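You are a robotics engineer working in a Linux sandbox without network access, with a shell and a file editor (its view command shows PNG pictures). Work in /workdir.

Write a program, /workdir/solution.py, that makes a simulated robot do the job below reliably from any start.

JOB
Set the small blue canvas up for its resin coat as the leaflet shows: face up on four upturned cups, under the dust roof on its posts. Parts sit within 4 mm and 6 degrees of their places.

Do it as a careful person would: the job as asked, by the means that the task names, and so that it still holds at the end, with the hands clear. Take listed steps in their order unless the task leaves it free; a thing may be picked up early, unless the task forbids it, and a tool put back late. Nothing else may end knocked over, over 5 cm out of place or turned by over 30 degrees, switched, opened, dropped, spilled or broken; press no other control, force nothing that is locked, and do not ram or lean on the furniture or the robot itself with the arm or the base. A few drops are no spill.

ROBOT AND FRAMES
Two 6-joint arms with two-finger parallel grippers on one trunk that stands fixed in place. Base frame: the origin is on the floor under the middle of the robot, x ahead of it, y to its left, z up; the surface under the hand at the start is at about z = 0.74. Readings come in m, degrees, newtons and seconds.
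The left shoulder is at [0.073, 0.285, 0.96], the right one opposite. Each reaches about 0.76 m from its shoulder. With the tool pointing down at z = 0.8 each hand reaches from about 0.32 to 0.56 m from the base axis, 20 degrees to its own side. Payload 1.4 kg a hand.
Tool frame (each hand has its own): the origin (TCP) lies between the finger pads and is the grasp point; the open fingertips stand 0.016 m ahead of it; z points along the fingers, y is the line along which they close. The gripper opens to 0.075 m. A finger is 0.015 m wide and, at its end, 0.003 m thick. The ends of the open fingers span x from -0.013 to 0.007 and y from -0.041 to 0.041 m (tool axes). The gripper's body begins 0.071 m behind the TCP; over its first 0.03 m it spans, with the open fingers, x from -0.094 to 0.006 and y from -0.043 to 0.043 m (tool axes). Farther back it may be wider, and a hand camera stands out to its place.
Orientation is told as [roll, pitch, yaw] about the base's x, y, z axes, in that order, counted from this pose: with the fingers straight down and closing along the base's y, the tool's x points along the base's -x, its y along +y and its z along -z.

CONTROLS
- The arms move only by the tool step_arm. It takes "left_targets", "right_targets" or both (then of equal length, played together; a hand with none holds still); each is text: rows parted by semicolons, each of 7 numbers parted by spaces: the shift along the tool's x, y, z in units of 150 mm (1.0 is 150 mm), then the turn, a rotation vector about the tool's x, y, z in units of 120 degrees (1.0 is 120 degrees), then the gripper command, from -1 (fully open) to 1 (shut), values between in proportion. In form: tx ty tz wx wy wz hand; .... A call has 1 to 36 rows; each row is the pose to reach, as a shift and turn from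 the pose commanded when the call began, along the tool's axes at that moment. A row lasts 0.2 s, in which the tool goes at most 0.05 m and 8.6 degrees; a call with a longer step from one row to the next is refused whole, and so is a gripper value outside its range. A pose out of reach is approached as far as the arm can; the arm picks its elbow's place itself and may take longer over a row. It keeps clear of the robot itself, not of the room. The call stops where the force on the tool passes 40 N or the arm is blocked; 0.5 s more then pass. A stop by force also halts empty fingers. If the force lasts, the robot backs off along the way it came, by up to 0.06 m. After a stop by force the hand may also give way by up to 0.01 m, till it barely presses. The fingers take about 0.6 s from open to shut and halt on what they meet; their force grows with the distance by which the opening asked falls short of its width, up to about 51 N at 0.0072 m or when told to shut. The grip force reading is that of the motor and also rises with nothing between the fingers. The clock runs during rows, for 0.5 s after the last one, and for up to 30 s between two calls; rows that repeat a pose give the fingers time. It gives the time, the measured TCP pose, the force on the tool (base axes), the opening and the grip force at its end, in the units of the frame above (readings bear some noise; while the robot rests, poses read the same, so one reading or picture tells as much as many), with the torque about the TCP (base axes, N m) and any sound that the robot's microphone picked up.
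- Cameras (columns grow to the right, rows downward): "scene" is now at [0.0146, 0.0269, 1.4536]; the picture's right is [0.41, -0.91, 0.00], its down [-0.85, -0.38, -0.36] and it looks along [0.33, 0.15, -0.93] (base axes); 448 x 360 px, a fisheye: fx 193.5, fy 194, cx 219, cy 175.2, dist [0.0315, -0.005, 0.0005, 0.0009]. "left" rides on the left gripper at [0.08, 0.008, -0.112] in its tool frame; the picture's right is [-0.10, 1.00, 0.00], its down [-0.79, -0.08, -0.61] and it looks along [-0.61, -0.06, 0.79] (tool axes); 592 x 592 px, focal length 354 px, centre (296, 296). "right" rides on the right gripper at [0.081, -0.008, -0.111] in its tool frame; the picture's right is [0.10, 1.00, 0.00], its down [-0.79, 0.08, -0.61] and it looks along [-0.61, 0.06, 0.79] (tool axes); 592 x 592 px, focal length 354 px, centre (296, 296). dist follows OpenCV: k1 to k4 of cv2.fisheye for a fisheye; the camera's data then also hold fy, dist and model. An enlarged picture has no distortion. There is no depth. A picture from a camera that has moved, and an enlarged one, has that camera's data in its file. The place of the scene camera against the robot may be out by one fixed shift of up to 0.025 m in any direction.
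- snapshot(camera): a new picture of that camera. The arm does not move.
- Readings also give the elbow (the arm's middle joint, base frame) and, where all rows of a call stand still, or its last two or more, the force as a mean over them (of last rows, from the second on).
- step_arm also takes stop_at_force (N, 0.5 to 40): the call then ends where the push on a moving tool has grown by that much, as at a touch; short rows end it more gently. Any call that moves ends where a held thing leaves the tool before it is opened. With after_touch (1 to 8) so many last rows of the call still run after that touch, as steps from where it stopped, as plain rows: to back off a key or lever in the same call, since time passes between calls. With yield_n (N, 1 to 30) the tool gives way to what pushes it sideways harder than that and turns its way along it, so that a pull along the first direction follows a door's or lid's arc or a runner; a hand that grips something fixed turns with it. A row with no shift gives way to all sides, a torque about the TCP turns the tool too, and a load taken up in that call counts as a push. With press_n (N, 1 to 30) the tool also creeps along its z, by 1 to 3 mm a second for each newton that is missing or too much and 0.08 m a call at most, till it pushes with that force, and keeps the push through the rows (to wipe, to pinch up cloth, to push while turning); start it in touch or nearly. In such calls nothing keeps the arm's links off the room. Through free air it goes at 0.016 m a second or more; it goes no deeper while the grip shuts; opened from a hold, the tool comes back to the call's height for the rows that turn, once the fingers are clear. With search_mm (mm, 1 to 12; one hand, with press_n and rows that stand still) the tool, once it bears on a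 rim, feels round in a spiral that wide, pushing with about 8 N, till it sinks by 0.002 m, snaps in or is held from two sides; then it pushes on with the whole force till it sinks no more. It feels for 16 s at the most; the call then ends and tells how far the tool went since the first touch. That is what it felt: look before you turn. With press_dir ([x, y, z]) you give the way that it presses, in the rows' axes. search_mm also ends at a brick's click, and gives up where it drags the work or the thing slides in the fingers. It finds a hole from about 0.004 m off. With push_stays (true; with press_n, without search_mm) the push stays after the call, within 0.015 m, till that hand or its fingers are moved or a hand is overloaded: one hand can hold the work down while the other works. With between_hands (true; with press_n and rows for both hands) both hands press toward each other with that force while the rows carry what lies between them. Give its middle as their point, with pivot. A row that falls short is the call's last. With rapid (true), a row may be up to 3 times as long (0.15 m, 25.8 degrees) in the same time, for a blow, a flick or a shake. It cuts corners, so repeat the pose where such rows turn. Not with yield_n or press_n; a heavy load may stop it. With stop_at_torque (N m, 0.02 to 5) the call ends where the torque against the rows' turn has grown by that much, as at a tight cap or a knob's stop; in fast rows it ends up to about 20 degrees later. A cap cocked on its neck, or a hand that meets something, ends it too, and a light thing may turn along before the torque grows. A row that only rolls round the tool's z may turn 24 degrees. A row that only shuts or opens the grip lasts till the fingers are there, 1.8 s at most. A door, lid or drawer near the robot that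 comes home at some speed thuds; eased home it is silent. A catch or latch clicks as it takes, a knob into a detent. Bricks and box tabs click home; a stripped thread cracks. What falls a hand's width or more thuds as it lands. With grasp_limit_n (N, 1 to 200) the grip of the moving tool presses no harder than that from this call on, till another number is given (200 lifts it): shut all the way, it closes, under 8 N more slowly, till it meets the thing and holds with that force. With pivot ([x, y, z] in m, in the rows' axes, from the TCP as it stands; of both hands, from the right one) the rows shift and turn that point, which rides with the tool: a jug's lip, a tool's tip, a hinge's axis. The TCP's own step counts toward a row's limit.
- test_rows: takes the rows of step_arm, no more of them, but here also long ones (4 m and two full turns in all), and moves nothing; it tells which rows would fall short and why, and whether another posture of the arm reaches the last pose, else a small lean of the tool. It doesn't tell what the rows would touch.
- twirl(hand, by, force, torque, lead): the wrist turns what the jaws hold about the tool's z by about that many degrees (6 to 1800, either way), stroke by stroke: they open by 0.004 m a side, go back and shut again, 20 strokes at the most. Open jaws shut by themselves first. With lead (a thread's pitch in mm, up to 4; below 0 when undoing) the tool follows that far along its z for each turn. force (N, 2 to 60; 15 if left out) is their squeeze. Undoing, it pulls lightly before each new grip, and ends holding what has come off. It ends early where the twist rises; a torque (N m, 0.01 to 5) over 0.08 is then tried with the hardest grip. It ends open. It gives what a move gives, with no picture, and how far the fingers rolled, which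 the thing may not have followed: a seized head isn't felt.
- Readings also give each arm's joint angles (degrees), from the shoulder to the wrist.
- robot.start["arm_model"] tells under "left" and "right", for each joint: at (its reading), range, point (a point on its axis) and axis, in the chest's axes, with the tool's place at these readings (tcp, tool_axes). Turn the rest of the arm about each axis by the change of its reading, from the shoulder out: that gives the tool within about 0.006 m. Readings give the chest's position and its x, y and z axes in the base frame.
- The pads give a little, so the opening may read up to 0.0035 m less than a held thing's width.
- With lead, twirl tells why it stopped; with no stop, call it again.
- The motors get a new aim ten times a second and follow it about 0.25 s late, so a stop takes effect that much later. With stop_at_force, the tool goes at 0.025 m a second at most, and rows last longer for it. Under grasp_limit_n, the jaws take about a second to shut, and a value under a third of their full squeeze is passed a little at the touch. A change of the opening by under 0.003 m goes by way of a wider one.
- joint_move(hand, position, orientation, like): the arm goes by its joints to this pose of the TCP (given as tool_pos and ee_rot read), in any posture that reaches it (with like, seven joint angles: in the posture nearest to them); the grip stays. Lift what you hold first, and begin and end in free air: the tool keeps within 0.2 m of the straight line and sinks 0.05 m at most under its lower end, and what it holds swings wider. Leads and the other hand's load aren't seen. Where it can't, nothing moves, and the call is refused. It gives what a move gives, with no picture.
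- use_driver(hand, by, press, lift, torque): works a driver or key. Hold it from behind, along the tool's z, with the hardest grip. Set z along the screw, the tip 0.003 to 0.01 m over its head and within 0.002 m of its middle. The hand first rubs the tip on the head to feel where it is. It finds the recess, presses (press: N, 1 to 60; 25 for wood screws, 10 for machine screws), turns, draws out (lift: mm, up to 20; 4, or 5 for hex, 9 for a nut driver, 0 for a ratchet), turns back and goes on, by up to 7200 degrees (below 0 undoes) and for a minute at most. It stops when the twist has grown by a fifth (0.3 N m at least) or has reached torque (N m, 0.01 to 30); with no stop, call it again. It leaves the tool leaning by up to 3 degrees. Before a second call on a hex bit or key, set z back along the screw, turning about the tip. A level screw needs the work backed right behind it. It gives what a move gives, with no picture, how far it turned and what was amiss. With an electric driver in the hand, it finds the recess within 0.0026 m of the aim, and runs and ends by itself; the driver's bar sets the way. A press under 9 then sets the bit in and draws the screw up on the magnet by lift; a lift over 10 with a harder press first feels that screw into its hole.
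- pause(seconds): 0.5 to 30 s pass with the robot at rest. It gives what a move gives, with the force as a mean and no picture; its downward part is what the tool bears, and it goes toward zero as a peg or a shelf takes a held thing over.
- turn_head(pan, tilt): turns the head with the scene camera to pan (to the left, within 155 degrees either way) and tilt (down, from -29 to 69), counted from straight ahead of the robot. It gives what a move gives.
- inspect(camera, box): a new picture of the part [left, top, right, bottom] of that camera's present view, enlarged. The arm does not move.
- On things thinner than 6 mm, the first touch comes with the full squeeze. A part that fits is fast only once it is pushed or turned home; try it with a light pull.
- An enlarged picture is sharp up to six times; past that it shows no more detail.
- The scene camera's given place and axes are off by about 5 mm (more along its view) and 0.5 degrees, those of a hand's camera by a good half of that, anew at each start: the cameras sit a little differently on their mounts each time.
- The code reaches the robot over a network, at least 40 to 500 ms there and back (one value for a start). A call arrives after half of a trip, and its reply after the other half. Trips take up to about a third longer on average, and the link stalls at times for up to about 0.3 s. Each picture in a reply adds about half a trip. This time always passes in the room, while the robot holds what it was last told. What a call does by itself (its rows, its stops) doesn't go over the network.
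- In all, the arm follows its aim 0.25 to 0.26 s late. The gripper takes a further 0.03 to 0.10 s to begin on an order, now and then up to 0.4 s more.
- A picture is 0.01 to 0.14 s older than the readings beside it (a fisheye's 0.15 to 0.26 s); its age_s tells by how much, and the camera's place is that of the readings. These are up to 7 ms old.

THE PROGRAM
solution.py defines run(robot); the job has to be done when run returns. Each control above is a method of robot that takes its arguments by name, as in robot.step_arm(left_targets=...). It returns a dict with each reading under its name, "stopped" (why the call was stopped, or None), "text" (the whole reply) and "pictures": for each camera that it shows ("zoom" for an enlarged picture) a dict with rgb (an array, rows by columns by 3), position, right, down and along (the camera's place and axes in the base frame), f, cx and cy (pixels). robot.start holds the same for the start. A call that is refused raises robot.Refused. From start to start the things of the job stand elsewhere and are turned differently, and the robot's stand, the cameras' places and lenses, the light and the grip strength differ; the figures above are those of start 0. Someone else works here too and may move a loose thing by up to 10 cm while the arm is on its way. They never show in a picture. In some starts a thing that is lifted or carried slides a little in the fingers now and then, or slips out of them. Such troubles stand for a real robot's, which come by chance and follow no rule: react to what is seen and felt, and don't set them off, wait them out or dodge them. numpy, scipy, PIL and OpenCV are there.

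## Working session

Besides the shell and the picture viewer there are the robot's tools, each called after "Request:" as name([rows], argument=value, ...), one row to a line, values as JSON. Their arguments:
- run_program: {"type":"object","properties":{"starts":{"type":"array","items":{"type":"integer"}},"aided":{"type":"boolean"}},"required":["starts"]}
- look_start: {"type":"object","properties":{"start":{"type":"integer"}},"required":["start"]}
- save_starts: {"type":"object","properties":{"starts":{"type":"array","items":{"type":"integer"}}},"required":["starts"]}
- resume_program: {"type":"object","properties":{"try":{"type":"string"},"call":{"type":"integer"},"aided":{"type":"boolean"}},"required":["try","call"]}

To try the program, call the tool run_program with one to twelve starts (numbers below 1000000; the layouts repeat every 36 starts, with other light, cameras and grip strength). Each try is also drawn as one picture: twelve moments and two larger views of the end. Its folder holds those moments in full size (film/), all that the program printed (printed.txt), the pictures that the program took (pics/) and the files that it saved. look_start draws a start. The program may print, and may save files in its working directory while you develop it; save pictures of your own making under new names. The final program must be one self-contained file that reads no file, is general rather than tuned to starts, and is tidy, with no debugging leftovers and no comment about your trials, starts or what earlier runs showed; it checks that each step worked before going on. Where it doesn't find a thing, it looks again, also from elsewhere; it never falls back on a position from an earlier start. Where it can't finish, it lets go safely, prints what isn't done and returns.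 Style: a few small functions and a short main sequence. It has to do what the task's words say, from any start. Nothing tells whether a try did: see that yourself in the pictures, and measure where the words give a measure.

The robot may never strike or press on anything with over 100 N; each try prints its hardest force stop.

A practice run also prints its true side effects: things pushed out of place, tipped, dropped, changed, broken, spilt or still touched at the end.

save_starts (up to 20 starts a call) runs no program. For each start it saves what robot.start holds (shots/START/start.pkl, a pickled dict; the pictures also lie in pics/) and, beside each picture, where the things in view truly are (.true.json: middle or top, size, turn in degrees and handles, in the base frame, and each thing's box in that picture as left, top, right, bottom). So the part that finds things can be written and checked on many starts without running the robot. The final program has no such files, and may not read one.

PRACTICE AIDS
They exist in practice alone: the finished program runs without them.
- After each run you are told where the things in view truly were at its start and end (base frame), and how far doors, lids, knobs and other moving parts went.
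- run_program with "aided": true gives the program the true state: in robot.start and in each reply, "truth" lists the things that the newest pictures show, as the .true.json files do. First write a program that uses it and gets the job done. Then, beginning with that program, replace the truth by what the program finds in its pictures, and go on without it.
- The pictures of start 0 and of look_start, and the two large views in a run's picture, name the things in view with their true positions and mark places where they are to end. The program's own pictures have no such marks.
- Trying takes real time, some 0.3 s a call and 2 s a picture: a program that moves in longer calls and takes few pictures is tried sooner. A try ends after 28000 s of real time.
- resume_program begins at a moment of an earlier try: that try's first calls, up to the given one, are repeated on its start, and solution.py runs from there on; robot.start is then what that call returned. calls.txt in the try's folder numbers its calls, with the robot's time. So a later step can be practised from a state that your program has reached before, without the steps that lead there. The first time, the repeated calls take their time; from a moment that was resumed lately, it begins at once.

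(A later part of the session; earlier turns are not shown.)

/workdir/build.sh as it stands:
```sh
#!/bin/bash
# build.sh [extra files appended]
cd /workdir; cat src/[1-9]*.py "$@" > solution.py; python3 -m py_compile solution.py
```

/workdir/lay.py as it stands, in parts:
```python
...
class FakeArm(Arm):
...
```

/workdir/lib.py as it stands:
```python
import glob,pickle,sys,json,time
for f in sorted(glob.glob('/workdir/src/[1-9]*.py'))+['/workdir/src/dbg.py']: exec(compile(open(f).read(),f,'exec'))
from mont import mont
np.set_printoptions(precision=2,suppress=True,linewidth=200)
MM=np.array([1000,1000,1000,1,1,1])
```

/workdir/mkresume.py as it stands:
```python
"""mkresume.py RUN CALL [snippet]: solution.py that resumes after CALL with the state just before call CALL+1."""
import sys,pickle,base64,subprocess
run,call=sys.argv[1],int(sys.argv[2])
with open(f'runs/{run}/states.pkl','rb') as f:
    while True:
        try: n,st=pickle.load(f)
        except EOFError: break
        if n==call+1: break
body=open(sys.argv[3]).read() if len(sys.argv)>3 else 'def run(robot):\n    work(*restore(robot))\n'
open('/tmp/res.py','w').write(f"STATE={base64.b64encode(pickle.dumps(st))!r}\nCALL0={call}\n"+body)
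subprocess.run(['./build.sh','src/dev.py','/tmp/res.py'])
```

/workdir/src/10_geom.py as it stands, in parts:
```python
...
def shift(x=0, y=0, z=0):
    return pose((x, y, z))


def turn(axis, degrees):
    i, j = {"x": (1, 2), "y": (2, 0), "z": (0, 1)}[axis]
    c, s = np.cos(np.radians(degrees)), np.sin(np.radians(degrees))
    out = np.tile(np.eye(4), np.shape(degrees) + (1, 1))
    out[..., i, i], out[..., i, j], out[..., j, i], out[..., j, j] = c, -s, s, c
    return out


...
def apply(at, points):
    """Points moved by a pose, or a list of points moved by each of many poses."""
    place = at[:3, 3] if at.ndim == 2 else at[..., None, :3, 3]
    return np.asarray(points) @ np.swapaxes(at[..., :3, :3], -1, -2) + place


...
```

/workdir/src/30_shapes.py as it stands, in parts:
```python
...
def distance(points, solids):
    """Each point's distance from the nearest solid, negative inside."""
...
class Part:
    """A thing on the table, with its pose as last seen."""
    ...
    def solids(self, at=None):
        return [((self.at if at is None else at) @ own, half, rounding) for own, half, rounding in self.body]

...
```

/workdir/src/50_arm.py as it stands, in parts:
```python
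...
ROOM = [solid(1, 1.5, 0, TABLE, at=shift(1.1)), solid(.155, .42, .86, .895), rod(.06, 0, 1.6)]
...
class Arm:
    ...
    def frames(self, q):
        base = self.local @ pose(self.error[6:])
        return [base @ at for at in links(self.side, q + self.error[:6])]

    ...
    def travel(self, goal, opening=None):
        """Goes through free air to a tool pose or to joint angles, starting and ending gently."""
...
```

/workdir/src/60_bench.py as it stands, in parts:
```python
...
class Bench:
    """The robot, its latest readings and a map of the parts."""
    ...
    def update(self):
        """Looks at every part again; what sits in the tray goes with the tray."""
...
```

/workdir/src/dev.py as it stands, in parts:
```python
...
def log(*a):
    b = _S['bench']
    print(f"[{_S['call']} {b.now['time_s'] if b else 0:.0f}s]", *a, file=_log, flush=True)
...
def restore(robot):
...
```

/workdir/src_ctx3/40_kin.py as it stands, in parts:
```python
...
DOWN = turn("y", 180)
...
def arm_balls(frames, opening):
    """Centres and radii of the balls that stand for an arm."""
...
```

```bash
cd /workdir; cat > ev.sh <<'E'
#!/bin/bash
# ev.sh run [from] : events only
sed -n "/${2:-.}/,\$p" /workdir/runs/$1/log.txt | grep "==\|TROUBLE\|STOPPED\|SOUND\| miss \| foot \| rim \| left \| push \| way \| lay \|easiest" | sed 's/  */ /g; s/\[ /[/g; s/ yaw [-0-9.]* lean [0-9.]*//g' | awk '{ if ($3=="==") printf "\n%s", $0; else { c=$1; $1="";$2=""; if ($0 ~ /TROUBLE|STOPPED|SOUND/) printf " @%s", c; printf "%s;", substr($0,2,110)} }'; echo
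E
chmod +x ev.sh; for s in 0 4 16 21; do echo "#### $s"; ./ev.sh 028_start$s '== canvas'; done
```

```text
#### 0

[152 302s] == canvas [454.3 -261.2 775. ] -> [393.8 9.5 789. ] learn left err [0.1 0.1 0.2 3.4 -0.1 4.2 -1.1 8.3 0. ]; learn left err [0.2 0. 0.3 3.1 -0.1 3.8 -3.2 7.8 -0.6]; learn left err [0.2 -0. 0.4 3.2 -0.1 3.8 -2.5 7.5 -0.5]; learn left err [0.2 -0.1 0.5 3.1 -0.3 3.8 -2. 7.9 -0.9]; easiest left 5.6; way -90 16 slant 20; lay -89 14; miss [-0.4 1.2 -9.1]; miss [-1.2 0.1 -0.4];
[193 402s] == canvas [398.2 5.6 789. ] -> [398.2 5.6 789. ] @[193 TROUBLE a canvas is not to be found;
[201 402s] == canvas [398.2 5.6 789. ] -> [398.2 5.6 789. ] @[201 TROUBLE a canvas is not to be found;
[209 402s] == canvas [398.2 5.6 789. ] -> [398.2 5.6 789. ] @[209 TROUBLE a canvas is not to be found;
[217 402s] == canvas [398.2 5.6 789. ] -> [398.2 5.6 789. ] @[217 TROUBLE a canvas is not to be found;
[225 402s] == canvas [398.2 5.6 789. ] -> [398.2 5.6 789. ] @[225 TROUBLE a canvas is not to be found;
[233 402s] == canvas [398.2 5.6 789. ] -> [398.2 5.6 789. ] @[233 TROUBLE a canvas is not to be found;
#### 4

[144 318s] == canvas [423.4 -213.3 775. ] -> [402. 29.6 789. ] easiest left 10.3; way -94 24 slant 30; lay -93 12; miss [1.2 0.6 -6.2]; miss [-0.6 2.1 -1.7];
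[175 386s] == canvas [403. 28.4 789. ] -> [403. 28.4 789. ] @[175 TROUBLE a canvas is not to be found;
[183 386s] == canvas [403. 28.4 789. ] -> [403. 28.4 789. ] @[183 TROUBLE a canvas is not to be found;
[191 386s] == canvas [403. 28.4 789. ] -> [403. 28.4 789. ] @[191 TROUBLE a canvas is not to be found;
[199 386s] == canvas [403. 28.4 789. ] -> [403. 28.4 789. ] @[199 TROUBLE a canvas is not to be found;
[207 386s] == canvas [403. 28.4 789. ] -> [403. 28.4 789. ] @[207 TROUBLE a canvas is not to be found;
[215 386s] == canvas [403. 28.4 789. ] -> [403. 28.4 789. ] @[215 TROUBLE a canvas is not to be found;
#### 16

[131 262s] == canvas [553.7 -541.5 775. ] -> [518.2 -291.3 789. ] easiest right 9.5; way -10 10 slant 30; lay -1 22; miss [-3. 1.3 -9. ]; miss [-0.8 0.9 -1.5];
[159 326s] == canvas [501.5 -303.5 789. ] -> [506.5 -302.7 789. ] easiest right 0.0; push [1. -0. 0.] 13 tool z [0.7 -0. -0.7] x [-0.7 0. -0.7]; left -3.9;
[173 350s] == canvas [510.8 -302.1 789. ] -> [506.3 -302.9 789. ] easiest right 1.8; push [-1. 0. 0.] 13 tool z [0.3 -0. -0.9] x [-0.9 0. -0.3]; left 0.1;
[187 375s] == post [461.5 -684.4 744. ] -> [595.7 -201.6 744. ] easiest right 2.4; miss [-2.4 1.8 0.5]; miss [-3.3 -0.5 1.7]; miss [1.2 -0.2 -0.9]; miss [-1.1 1.2 0.9]; miss [-2.5 -1. -2.6]; miss [1.7 -0.3 1.5]; foot [0.4 -0.6 -5.7];
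[228 455s] == post [505. -680. 744.] -> [586.9 -410.9 744. ] easiest right 2.8; miss [-1.9 1.4 -5. ]; miss [-0.6 1. 0. ]; foot [1.8 -0.1 -5.4];
[257 512s] == post [548.8 -676.3 744. ] -> [425.4 -194. 744. ] easiest right 3.6; miss [4.7 10.5 -11.7]; miss [-6.3 -7.9 7.1]; miss [-0.1 -1.9 1.9]; miss [0.3 0.2 0.6]; foot [0.2 -0.4 -7.7];
[293 584s] == post [590.5 -669.9 744. ] -> [416.1 -403.9 744. ] easiest right 4.2; miss [-2.1 3. -1.2]; miss [-2.9 0.2 0.3]; miss [1.7 -1.1 1.3]; miss [-0.9 1.6 0.4]; miss [-1.7 0.2 1. ]; miss [1.5 -0.3 -0.8]; foot [6.3 -1.7 -0.2]; rim [6.1 -1.8 -0. ]; foot [0.7 1.2 0.1]; rim [0.7 1.1 0. ]; foot [-14.8 3.4 -11.3];
[346 677s] == post [432.2 -425.6 744. ] -> [441.1 -407.9 744. ] easiest right 1.4; @[348 TROUBLE the post is not where it was;
[356 695s] == post [432.2 -425.6 744. ] -> [441.1 -407.9 744. ] easiest right 1.4; @[358 TROUBLE the post is not where it was;
[366 712s] == post [432.2 -425.6 744. ] -> [441.1 -407.9 744. ] easiest right 1.4; @[368 TROUBLE the post is not where it was;
[376 730s] == post [432.2 -425.6 744. ] -> [441.1 -407.9 744. ] easiest right 1.4; @[378 TROUBLE the post is not where it was;
[386 746s] == post [432.2 -425.6 744. ] -> [441.1 -407.9 744. ] easiest right 1.4; @[388 TROUBLE the post is not where it was;
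[396 763s] == post [432.2 -425.6 744. ] -> [441.1 -407.9 744. ] easiest right 1.4; @[398 TROUBLE the post is not where it was;
#### 21

[134 282s] == canvas [542.5 -214.2 775. ] -> [384. 18.5 789. ] learn left err [0.1 -0.1 -0.1 -1.5 1.6 4.9 10.3 -6.3 0.5]; learn left err [0.3 0.1 -0. -2. 1.4 4.4 7.5 -5.5 2.5]; learn left err [0.3 0. -0. -1.8 1.4 4.4 8.4 -6. 2.3]; learn left err [0.4 0.1 0.2 -2. 1.4 4.4 8.8 -6.9 3.3]; easiest left 6.1; way 9 10 slant -15; lay -87 18; miss [-0.1 2.8 -7.5]; miss [-1.8 0.5 -2.7];
[172 383s] == canvas [385.2 25.9 789. ] -> [383.8 18.5 789. ] easiest left 0.8; push [0. -1. 0.] 17 tool z [0. -0.6 -0.8] x [-0. 0.8 -0.6]; left 0.6;
[186 413s] == post [386.4 -347.9 744. ] -> [463.9 127.2 744. ] easiest right 3.2; miss [9.8 4.3 -9. ]; miss [-6.6 3.4 -7.1]; miss [5.1 -7. -0.1]; miss [-8.4 2.9 -4. ]; miss [6.1 -8.3 4. ]; miss [1.6 -0.9 0.1]; foot [3. 0.4 -3.4]; rim [1.6 2.9 -0. ]; foot [-0.6 -2.9 -3.4]; rim [-2.1 -1. -0. ]; foot [3.1 -2.3 -4.2]; rim [1.7 -0. -0. ]; foot [1.7 -1.2 -4.3]; rim [0. 0. -0.]; @[230 TROUBLE a post does not enter its socket;
[238 522s] == post [134.1 -503.1 935.9] -> [463.9 127.2 744. ] miss [6. -1.8 -10.9]; miss [0. -0.3 -5.3]; miss [1.4 -0.4 -0.4]; miss [-0.6 -0.7 -1.7]; foot [0. -0.2 -5.8];
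[266 577s] == post [430.1 -349.3 744. ] -> [293.6 119.3 744. ] easiest right 1.9; miss [1.6 -2.5 -5.7]; miss [0.5 0.5 -0.5]; foot [0.3 -0. -10.5];
[297 639s] == post [474.2 -352.8 744. ] -> [474.1 -83.1 744. ] easiest right 1.7; miss [0.2 -3.5 -2.5]; miss [-0.3 -1.8 -3. ]; miss [0.2 -0. 0.4]; foot [-0.1 -0. -6. ];
[330 706s] == post [517.7 -356.4 744. ] -> [304.4 -90.2 744. ] easiest right 1.5; miss [-1.5 -2.1 -7.1]; miss [1.3 -0.5 0.9]; miss [-0. -0.7 -0.7]; foot [-0.8 -0.2 -7. ];
[362 772s] == roof [363.4 302.2 740. ] -> [385. 18.4 845. ] easiest left 1.1; miss [-3.3 1.2 -8.8]; miss [-1.1 0.6 -0.7];
```

```bash
cd /workdir; sed -i 's/| grep "==/| grep -v learn | grep "==/' ev.sh; for s in 0 16; do sed -n '/== canvas/,$p' runs/028_start$s/log.txt | sed -n '/ way /,/==/p' | sed 's/  */ /g' | cut -c1-175 | head -34; done
```

```text
[162 336s] way -90 16 slant 20
[163 345s] pick_by_edge/travel l n27 [ 439.6 -165.5 837.9] lag [2.1 5.8 2.6] q [-41 58 95 -49 -27 72] w 75.1 g 0.1 F [-3.5, 4.1, 4.1]
[164 345s] fit96 pick_by_edge/refit canvas sh 0.91 n 204 [ 454.3 -261.1 775. ] yaw -0.2 lean 0.0 d [0. 0. 0.] T [471, -265, 784] -90.0 0 E [-0.4 0.4 0. ]
[165 349s] pick_by_edge/glide l n16 [ 438.2 -171.6 809.6] lag [ 0.7 -0.3 -0.7] q [-41 64 92 -52 -27 73] w 75.1 g 0.0 F [1.9, -1.9, -1.1]
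[166 353s] pick_by_edge/glide l n17 [ 447.9 -203.8 807.8] lag [-0.3 -2. 5.7] q [-43 69 81 -48 -26 73] w 75.1 g 0.1 F [0.6, -0.2, 0.4]
[167 358s] pick_by_edge/glide l n24 [ 448.6 -197.3 818.5] lag [0.4 1.3 1.2] q [-42 66 84 -47 -26 74] w 15.1 g 16.9 F [-1.4, 2.6, 1.3]
[168 361s] take/grip l n8 [ 448.4 -197.6 818.7] lag [0.2 1. 1.4] q [-42 66 84 -47 -26 74] w 15.1 g 16.3 F [0.5, -0.6, 0.1]
[169 364s] step/glide l n13 [ 443.5 -194.1 828. ] lag [ -4.8 4.4 -19.3] q [-42 62 85 -42 -26 72] w 15.1 g 16.9 F [-3.6, 3.1, 1.6]
[169 364s] lay -89 14
[170 368s] align/travel l n11 [386.8 79.5 856.2] lag [ -0. -1.9 -13.5] q [-12 36 140 -64 -54 62] w 15.1 g 16.3 F [2.1, -0.8, -3.7]
[171 368s] fit97 feel/register tray sh 0.92 n 106 [401.5 5.8 739.5] yaw 91.8 lean 0.1 d [ 7.7 -3.7 -0.5] T [414, 2, 753] -88.0 0 E [ 7.7 -3.7 -0.5]
[172 368s] fit98 align/feel tray sh 0.76 n 197 [398. 5.4 740. ] yaw 91.6 lean 0.0 d [ 4.3 -4.1 0. ] T [414, 2, 753] -88.0 0 E [ 4.3 -4.1 0. ]
[172 368s] fit99 align/feel canvas sh 0.67 n 149 [387.5 14.5 829.7] yaw -89.4 lean 15.4 d [ 1.6 -4.2 0. ] T [408, 5, 838] -90.0 15 E [ 0.4 -0.3 0.4]
[173 374s] align/glide l n22 [383.8 86.2 835.7] lag [-0.8 0.8 -8.8] q [-11 42 140 -71 -53 61] w 15.1 g 16.9 F [0.7, -0.1, -3.9]
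[174 374s] fit100 feel/register tray sh 0.92 n 93 [394.7 7.7 739.2] yaw 91.1 lean 0.3 d [ 1. -1.8 -0.8] T [414, 2, 753] -88.0 0 E [ 1.1 -1.8 -0.8]
[175 374s] fit101 align/feel tray sh 0.75 n 196 [398.2 5.5 740. ] yaw 91.6 lean 0.0 d [ 4.5 -4. 0. ] T [414, 2, 753] -88.0 0 E [ 4.5 -4. 0. ]
[175 374s] fit102 align/feel canvas sh 0.61 n 136 [393.2 17.5 810. ] yaw -88.3 lean 15.2 d [ 3.3 -5.8 0. ] T [414, 8, 817] -88.0 15 E [-0.2 -0.3 1.7]
[175 374s] miss [-0.4 1.2 -9.1]
[176 380s] step/glide l n19 [381.3 86.6 845.4] lag [-2.1 0.4 -7.2] q [-12 40 140 -69 -53 61] w 15.1 g 16.3 F [-0.5, -0.6, -2.9]
[177 380s] fit103 feel/register tray sh 0.87 n 101 [393.2 9.5 740. ] yaw 91.1 lean 0.1 d [-0.6 0. 0. ] T [414, 2, 753] -88.0 0 E [-0.5 0. 0. ]
[178 380s] fit104 align/feel tray sh 0.73 n 185 [398.2 5.5 740. ] yaw 91.6 lean 0.0 d [ 4.4 -4. 0. ] T [414, 2, 753] -88.0 0 E [ 4.4 -4. 0. ]
[178 380s] fit105 align/feel canvas sh 0.62 n 138 [392.5 16.4 818.7] yaw -88.5 lean 15.3 d [ 3.3 -5.6 -0. ] T [414, 7, 826] -88.0 15 E [-1. -0.5 1.4]
[178 380s] miss [-1.2 0.1 -0.4]
[179 384s] lay/glide l n13 [381.7 87.2 834.5] lag [-3.4 0.5 -4.8] q [-11 43 139 -74 -54 61] w 15.1 g 16.6 F [-0.8, -1.1, 0.6]
[180 391s] lay/glide l n30 [382.3 82.8 813.8] lag [-0.7 -1.5 0.1] q [-12 50 137 -80 -54 62] w 74.8 g 0.1 F [-0.4, -1.1, -0.1]
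[181 391s] fit106 lay/refit canvas sh 0.63 n 132 [396.8 13.7 789. ] yaw -88.6 lean 0.0 d [ 3.2 -4.7 0. ] T [413, 10, 798] -89.0 0 E [ 4.1 -3.8 0. ]
[182 393s] lay/glide l n7 [382.8 84.7 813.9] lag [-1. -1.1 0.2] q [-12 50 137 -79 -54 62] w 74.8 g 0.0 F [0.1, -0.6, 0.1]
[183 396s] lay/glide l n13 [370.5 115.7 818.5] lag [-0.9 -1. -2.4] q [ -6 47 142 -77 -59 58] w 74.8 g 0.0 F [-0.8, 0.3, -0.2]
[184 402s] park/travel l n23 [125.5 535.4 998.9] lag [ 3.7 -0.2 -4.8] q [ 75 -2 101 73 -1 0] w 74.8 g 0.0 F [0.0, -0.3, -2.1]
[188 402s] fit107 work/update tray sh 0.92 n 343 [398.6 5.4 740. ] yaw 91.6 lean 0.0 d [ 4.9 -4.1 0. ] T [414, 2, 753] -88.0 0 E [ 4.9 -4.1 0. ]
[189 402s] fit108 find/refit tray sh 0.81 n 301 [398.2 5.6 740. ] yaw 91.6 lean 0.0 d [ 4.4 -3.9 0. ] T [414, 2, 753] -88.0 0 E [ 4.4 -3.9 0. ]
[189 402s] fit109 work/update canvas sh 0.73 n 176 [396.9 12.9 789. ] yaw 91.0 lean 0.0 d [-1.2 7.3 0. ] T [413, 10, 798] -89.0 0 E [-0.2 -0.7 0. ]
[190 402s] fit110 find/refit canvas sh 0.63 n 152 [396.7 13.4 789. ] yaw 91.3 lean 0.0 d [-1.4 7.8 0. ] T [413, 10, 798] -89.0 0 E [-0.4 -0.2 0. ]
[191 402s] fit111 find/refit canvas sh 0.64 n 154 [396.7 13.4 789. ] yaw 91.3 lean 0.0 d [-1.4 7.9 0. ] T [413, 10, 798] -89.0 0 E [-0.4 -0.1 0. ]
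[131 262s] way -10 10 slant 30
[132 270s] pick_by_edge/travel r n17 [ 457.7 -543.6 834.4] lag [-0.5 -0.8 1. ] q [-56 52 116 -47 72 -62] w 74.9 g 0.0 F [-1.3, 1.8, 1.4]
[133 270s] fit77 pick_by_edge/refit canvas sh 0.92 n 186 [ 553.6 -541.5 775. ] yaw 79.5 lean 0.0 d [-0.1 0.1 0. ] T [526, -540, 784] -101.0 0 E [1.4 0.8 0. ]
[134 274s] pick_by_edge/glide r n16 [ 457.6 -541.5 806.3] lag [-0.6 1.2 -2.1] q [-56 58 113 -50 73 -63] w 74.9 g 0.0 F [0.0, -0.4, -0.7]
[135 278s] pick_by_edge/glide r n17 [ 490.7 -532. 804.7] lag [ 0.3 0.5 -0.7] q [-52 60 111 -57 69 -70] w 74.9 g 0.0 F [0.1, -0.2, 0.6]
[136 284s] pick_by_edge/glide r n24 [ 486.1 -532.1 804.6] lag [-1. -0.2 -2.5] q [-52 60 112 -57 69 -68] w 15.0 g 16.4 F [1.0, 1.4, -1.3]
[137 286s] take/grip r n8 [ 486.1 -532.2 804.6] lag [-1. -0.3 -2.5] q [-52 60 112 -57 69 -68] w 15.0 g 16.2 F [0.3, 1.4, -1.3]
[138 289s] step/glide r n12 [ 487.6 -531.6 829. ] lag [ 0.4 0.3 -8. ] q [-52 55 113 -53 69 -69] w 15.0 g 16.3 F [1.7, -0.5, -3.2]
[138 289s] lay -1 22
[139 293s] align/travel r n10 [ 449.9 -291.6 882.5] lag [-1.8 -0.6 -6.7] q [-24 21 153 -55 49 -76] w 15.0 g 17.0 F [2.5, -0.7, -4.2]
[140 293s] fit78 feel/register tray sh 0.91 n 172 [ 518.5 -290.8 741.5] yaw 88.8 lean 0.4 d [0.3 0.5 1.5] T [492, -289, 753] -92.0 0 E [0.3 0.5 1.5]
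[141 293s] fit79 align/feel tray sh 0.84 n 139 [ 518.3 -291.3 740. ] yaw 88.7 lean 0.0 d [ 0.1 -0. 0. ] T [492, -289, 753] -92.0 0 E [ 0.1 -0. 0. ]
[141 293s] fit80 align/feel canvas sh 0.75 n 145 [ 511. -294.1 844.7] yaw -1.7 lean 24.0 d [-1.3 -1.6 0. ] T [488, -292, 854] -91.0 23 E [ 0.4 -0.2 -1.1]
[142 299s] align/glide r n21 [ 450.2 -288.3 856.4] lag [-2.5 0.8 -7.2] q [-23 28 154 -63 48 -76] w 15.0 g 16.6 F [1.2, -0.5, -0.2]
[143 299s] fit81 feel/register tray sh 0.91 n 138 [ 517.7 -292.1 739.7] yaw 88.4 lean 0.0 d [-0.4 -0.9 -0.3] T [492, -289, 753] -92.0 0 E [-0.4 -0.8 -0.3]
[144 299s] fit82 align/feel tray sh 0.82 n 200 [ 518.2 -291.4 740. ] yaw 88.6 lean 0.0 d [ 0. -0.1 0. ] T [492, -289, 753] -92.0 0 E [ 0. -0.1 0. ]
[144 299s] fit83 align/feel canvas sh 0.66 n 128 [ 511.6 -289.9 820.1] yaw -1.5 lean 24.1 d [-0.9 -1.5 0. ] T [489, -288, 829] -91.0 23 E [ 0.2 0.3 -0.7]
[144 299s] miss [-3. 1.3 -9. ]
[145 304s] step/glide r n19 [ 452.8 -288.8 863.9] lag [-2.6 0.6 -7.1] q [-23 26 153 -60 48 -76] w 15.0 g 16.4 F [0.3, 0.2, -1.0]
[146 304s] fit84 feel/register tray sh 0.93 n 166 [ 517.9 -291.9 739.8] yaw 88.5 lean 0.1 d [-0.3 -0.6 -0.2] T [492, -289, 753] -92.0 0 E [-0.3 -0.6 -0.2]
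[147 304s] fit85 align/feel tray sh 0.84 n 179 [ 518.3 -291.4 740. ] yaw 88.6 lean 0.0 d [ 0.1 -0.1 0. ] T [492, -289, 753] -92.0 0 E [ 0.1 -0.1 0. ]
[147 304s] fit86 align/feel canvas sh 0.70 n 135 [ 513.9 -290.3 827.6] yaw -1.5 lean 24.1 d [-1.2 -1.6 0. ] T [491, -288, 837] -91.0 23 E [ 0.4 -0.1 -1.1]
[147 304s] miss [-0.8 0.9 -1.5]
[148 309s] lay/glide r n13 [ 451.4 -288.9 851.6] lag [-3.7 0.7 -6.8] q [-23 31 153 -66 48 -77] w 15.0 g 16.0 F [-0.3, 0.8, -1.9]
[149 315s] lay/glide r n30 [ 455.7 -289.9 819.9] lag [ 3.2 -0.9 8.1] q [-23 45 151 -82 49 -76] w 74.7 g 0.0 F [-0.3, 0.9, 2.0]
[150 315s] fit87 lay/refit canvas sh 0.60 n 102 [ 515.3 -311.6 789. ] yaw -0.9 lean 0.0 d [ 6.2 -20.5 0. ] T [490, -290, 798] -91.0 0 E [ 2.2 -19.3 0. ]
[151 318s] lay/glide r n8 [ 455.9 -289.8 818.6] lag [ 6.7 -1.6 14.8] q [-23 47 151 -86 49 -76] w 74.7 g 0.0 F [-3.0, 0.3, 4.6]
[152 321s] lay/glide r n13 [ 421.2 -303.4 813.7] lag [-0.2 0.9 -0.9] q [-29 44 156 -78 54 -71] w 75.2 g 0.1 F [-1.3, 1.5, -1.2]
[153 326s] park/travel r n20 [ 163.1 -538.5 1002.2] lag [ 2.3 1.2 -2.3] q [-75 -3 101 73 0 0] w 75.2 g 0.0 F [0.1, 4.1, -1.9]
[157 326s] fit88 work/update tray sh 0.88 n 322 [ 507.7 -303.2 740. ] yaw 87.6 lean 0.0 d [-10.4 -11.9 0. ] T [481, -301, 753] -93.0 0 E [-10.4 -11.9 0. ]
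[158 326s] fit89 find/refit tray sh 0.81 n 297 [ 506.5 -302.7 740. ] yaw 87.6 lean 0.0 d [-11.6 -11.4 0. ] T [481, -301, 753] -93.0 0 E [-11.6 -11.4 0. ]
[158 326s] fit90 work/update canvas sh 0.73 n 175 [ 501.9 -304.2 789. ] yaw 87.9 lean 0.0 d [-4.7 -1.5 0. ] T [476, -302, 798] -93.0 0 E [ 0.3 -0.5 0. ]
[159 326s] fit91 find/refit canvas sh 0.75 n 179 [ 501.5 -303.5 789. ] yaw 87.9 lean 0.0 d [-5. -0.8 0. ] T [476, -302, 798] -93.0 0 E [-0. 0.2 0. ]
[159 326s] == canvas [ 501.5 -303.5 789. ] yaw 87.9 lean 0.0 -> [ 506.5 -302.7 789. ] yaw 87.6 lean 0.0
```

```bash
cd /workdir; grep learn runs/028_start16/log.txt | tail -1; cat > /tmp/s.py <<'E'
def run(robot):
    b, _ = restore(robot)
    r = robot.snapshot(camera='right')
    a = b.arms['left']
    a.travel(shift(.40,-.08,.80) @ turn('z',-62) @ turn('y',-50) @ DOWN)
    r = robot.snapshot(camera='left')
    robot.inspect(camera='left', box=[170,130,470,430])
E
python3 mkresume.py 028_start16 151 /tmp/s.py
```

```text
[31 67s]   learn right err [ 0.   0.1  0.2  1.9  0.7 -1.  34.9 -5.9  0.4]
```

```bash
cd /workdir; cat > st.py <<'E'
from lay import *
def state(run,call):
    with open(f'/workdir/runs/{run}/states.pkl','rb') as f:
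        while True:
            n,st=pickle.load(f)
            if n==call+1: break
    b=Bench.__new__(Bench); b.head=st['head']; b.parts=[]; b.arms={}
    for d in st['parts']: b.parts.append(Part(d['name'])); vars(b.parts[-1]).update(d)
    for s,d in st['arms'].items():
        a=b.arms[s]=FakeArm(b,s); vars(a).update(d); a.held=None if d['held'] is None else b.parts[d['held']]
    return b
def closest(arm,q,opening,n=4):
    c,r=arm_balls(arm.frames(q),opening); out=[]
    for p in arm.bench.parts+[None]:
        d=distance(c,p.solids() if p else ROOM)-r; i=d.argmin(); out.append((round(d[i]*1000),p.name if p else 'room',(apply(inv(arm.frames(q)[-1]),c[i])*1000).round().tolist()))
    return sorted(out)[:n]
log=lambda *a:None
E
python3 - <<'E'
from st import *
b=state('028_start16',149); a=b.arms['right']; print(a.aim,closest(a,a.aim,.075))
b=state('028_start0',166); a=b.arms['left']; print(a.aim,closest(a,a.aim,.075))
E
```

```text
[-22.99  45.18 150.85 -79.13  48.53 -76.34] [(-18, 'canvas', [-9.0, 39.0, -8.0]), (5, 'tray', [-88.0, -40.0, -66.0]), (10, 'cup', [-27.0, -42.0, -32.0]), (20, 'cup', [-1.0, -38.0, 9.0])]
[-42.8   68.95  81.24 -46.94 -25.65  73.09] [(-2, 'canvas', [-9.0, 39.0, -8.0]), (5, 'block', [-1.0, 38.0, 9.0]), (6, 'tray', [-35.0, 49.0, -60.0]), (14, 'room', [-7.0, 51.0, -60.0])]
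```

```bash
cd /workdir && ls && wc -l src/*.py
```

```text
__pycache__
a1.py
a10.py
a2.py
a3.py
a4.py
a5.py
a6.py
a7.py
a8.py
a9.py
b1.py
b2.py
b3.py
b4.py
b5.py
b6.py
b7.py
b8.py
b9.py
build.sh
cal.pkl
dump.py
dump.txt
ev.sh
lay.py
lg.sh
lib.py
mkresume.py
mont.py
pics
runs
shots
solution.py
src
src_ctx2
src_ctx3
st.py
start0
t1.py
   70 src/10_geom.py
  147 src/20_vision.py
  184 src/30_shapes.py
   63 src/40_kin.py
  232 src/50_arm.py
  166 src/60_bench.py
  259 src/70_handle.py
   69 src/80_job.py
   30 src/base0.py
   47 src/dbg.py
   93 src/dev.py
   19 src/kin0.py
   16 src/mot0.py
   20 src/t_all.py
   22 src/t_cal.py
   16 src/t_cup.py
   20 src/t_dith.py
   17 src/x1.py
   19 src/x2.py
 1509 total
```

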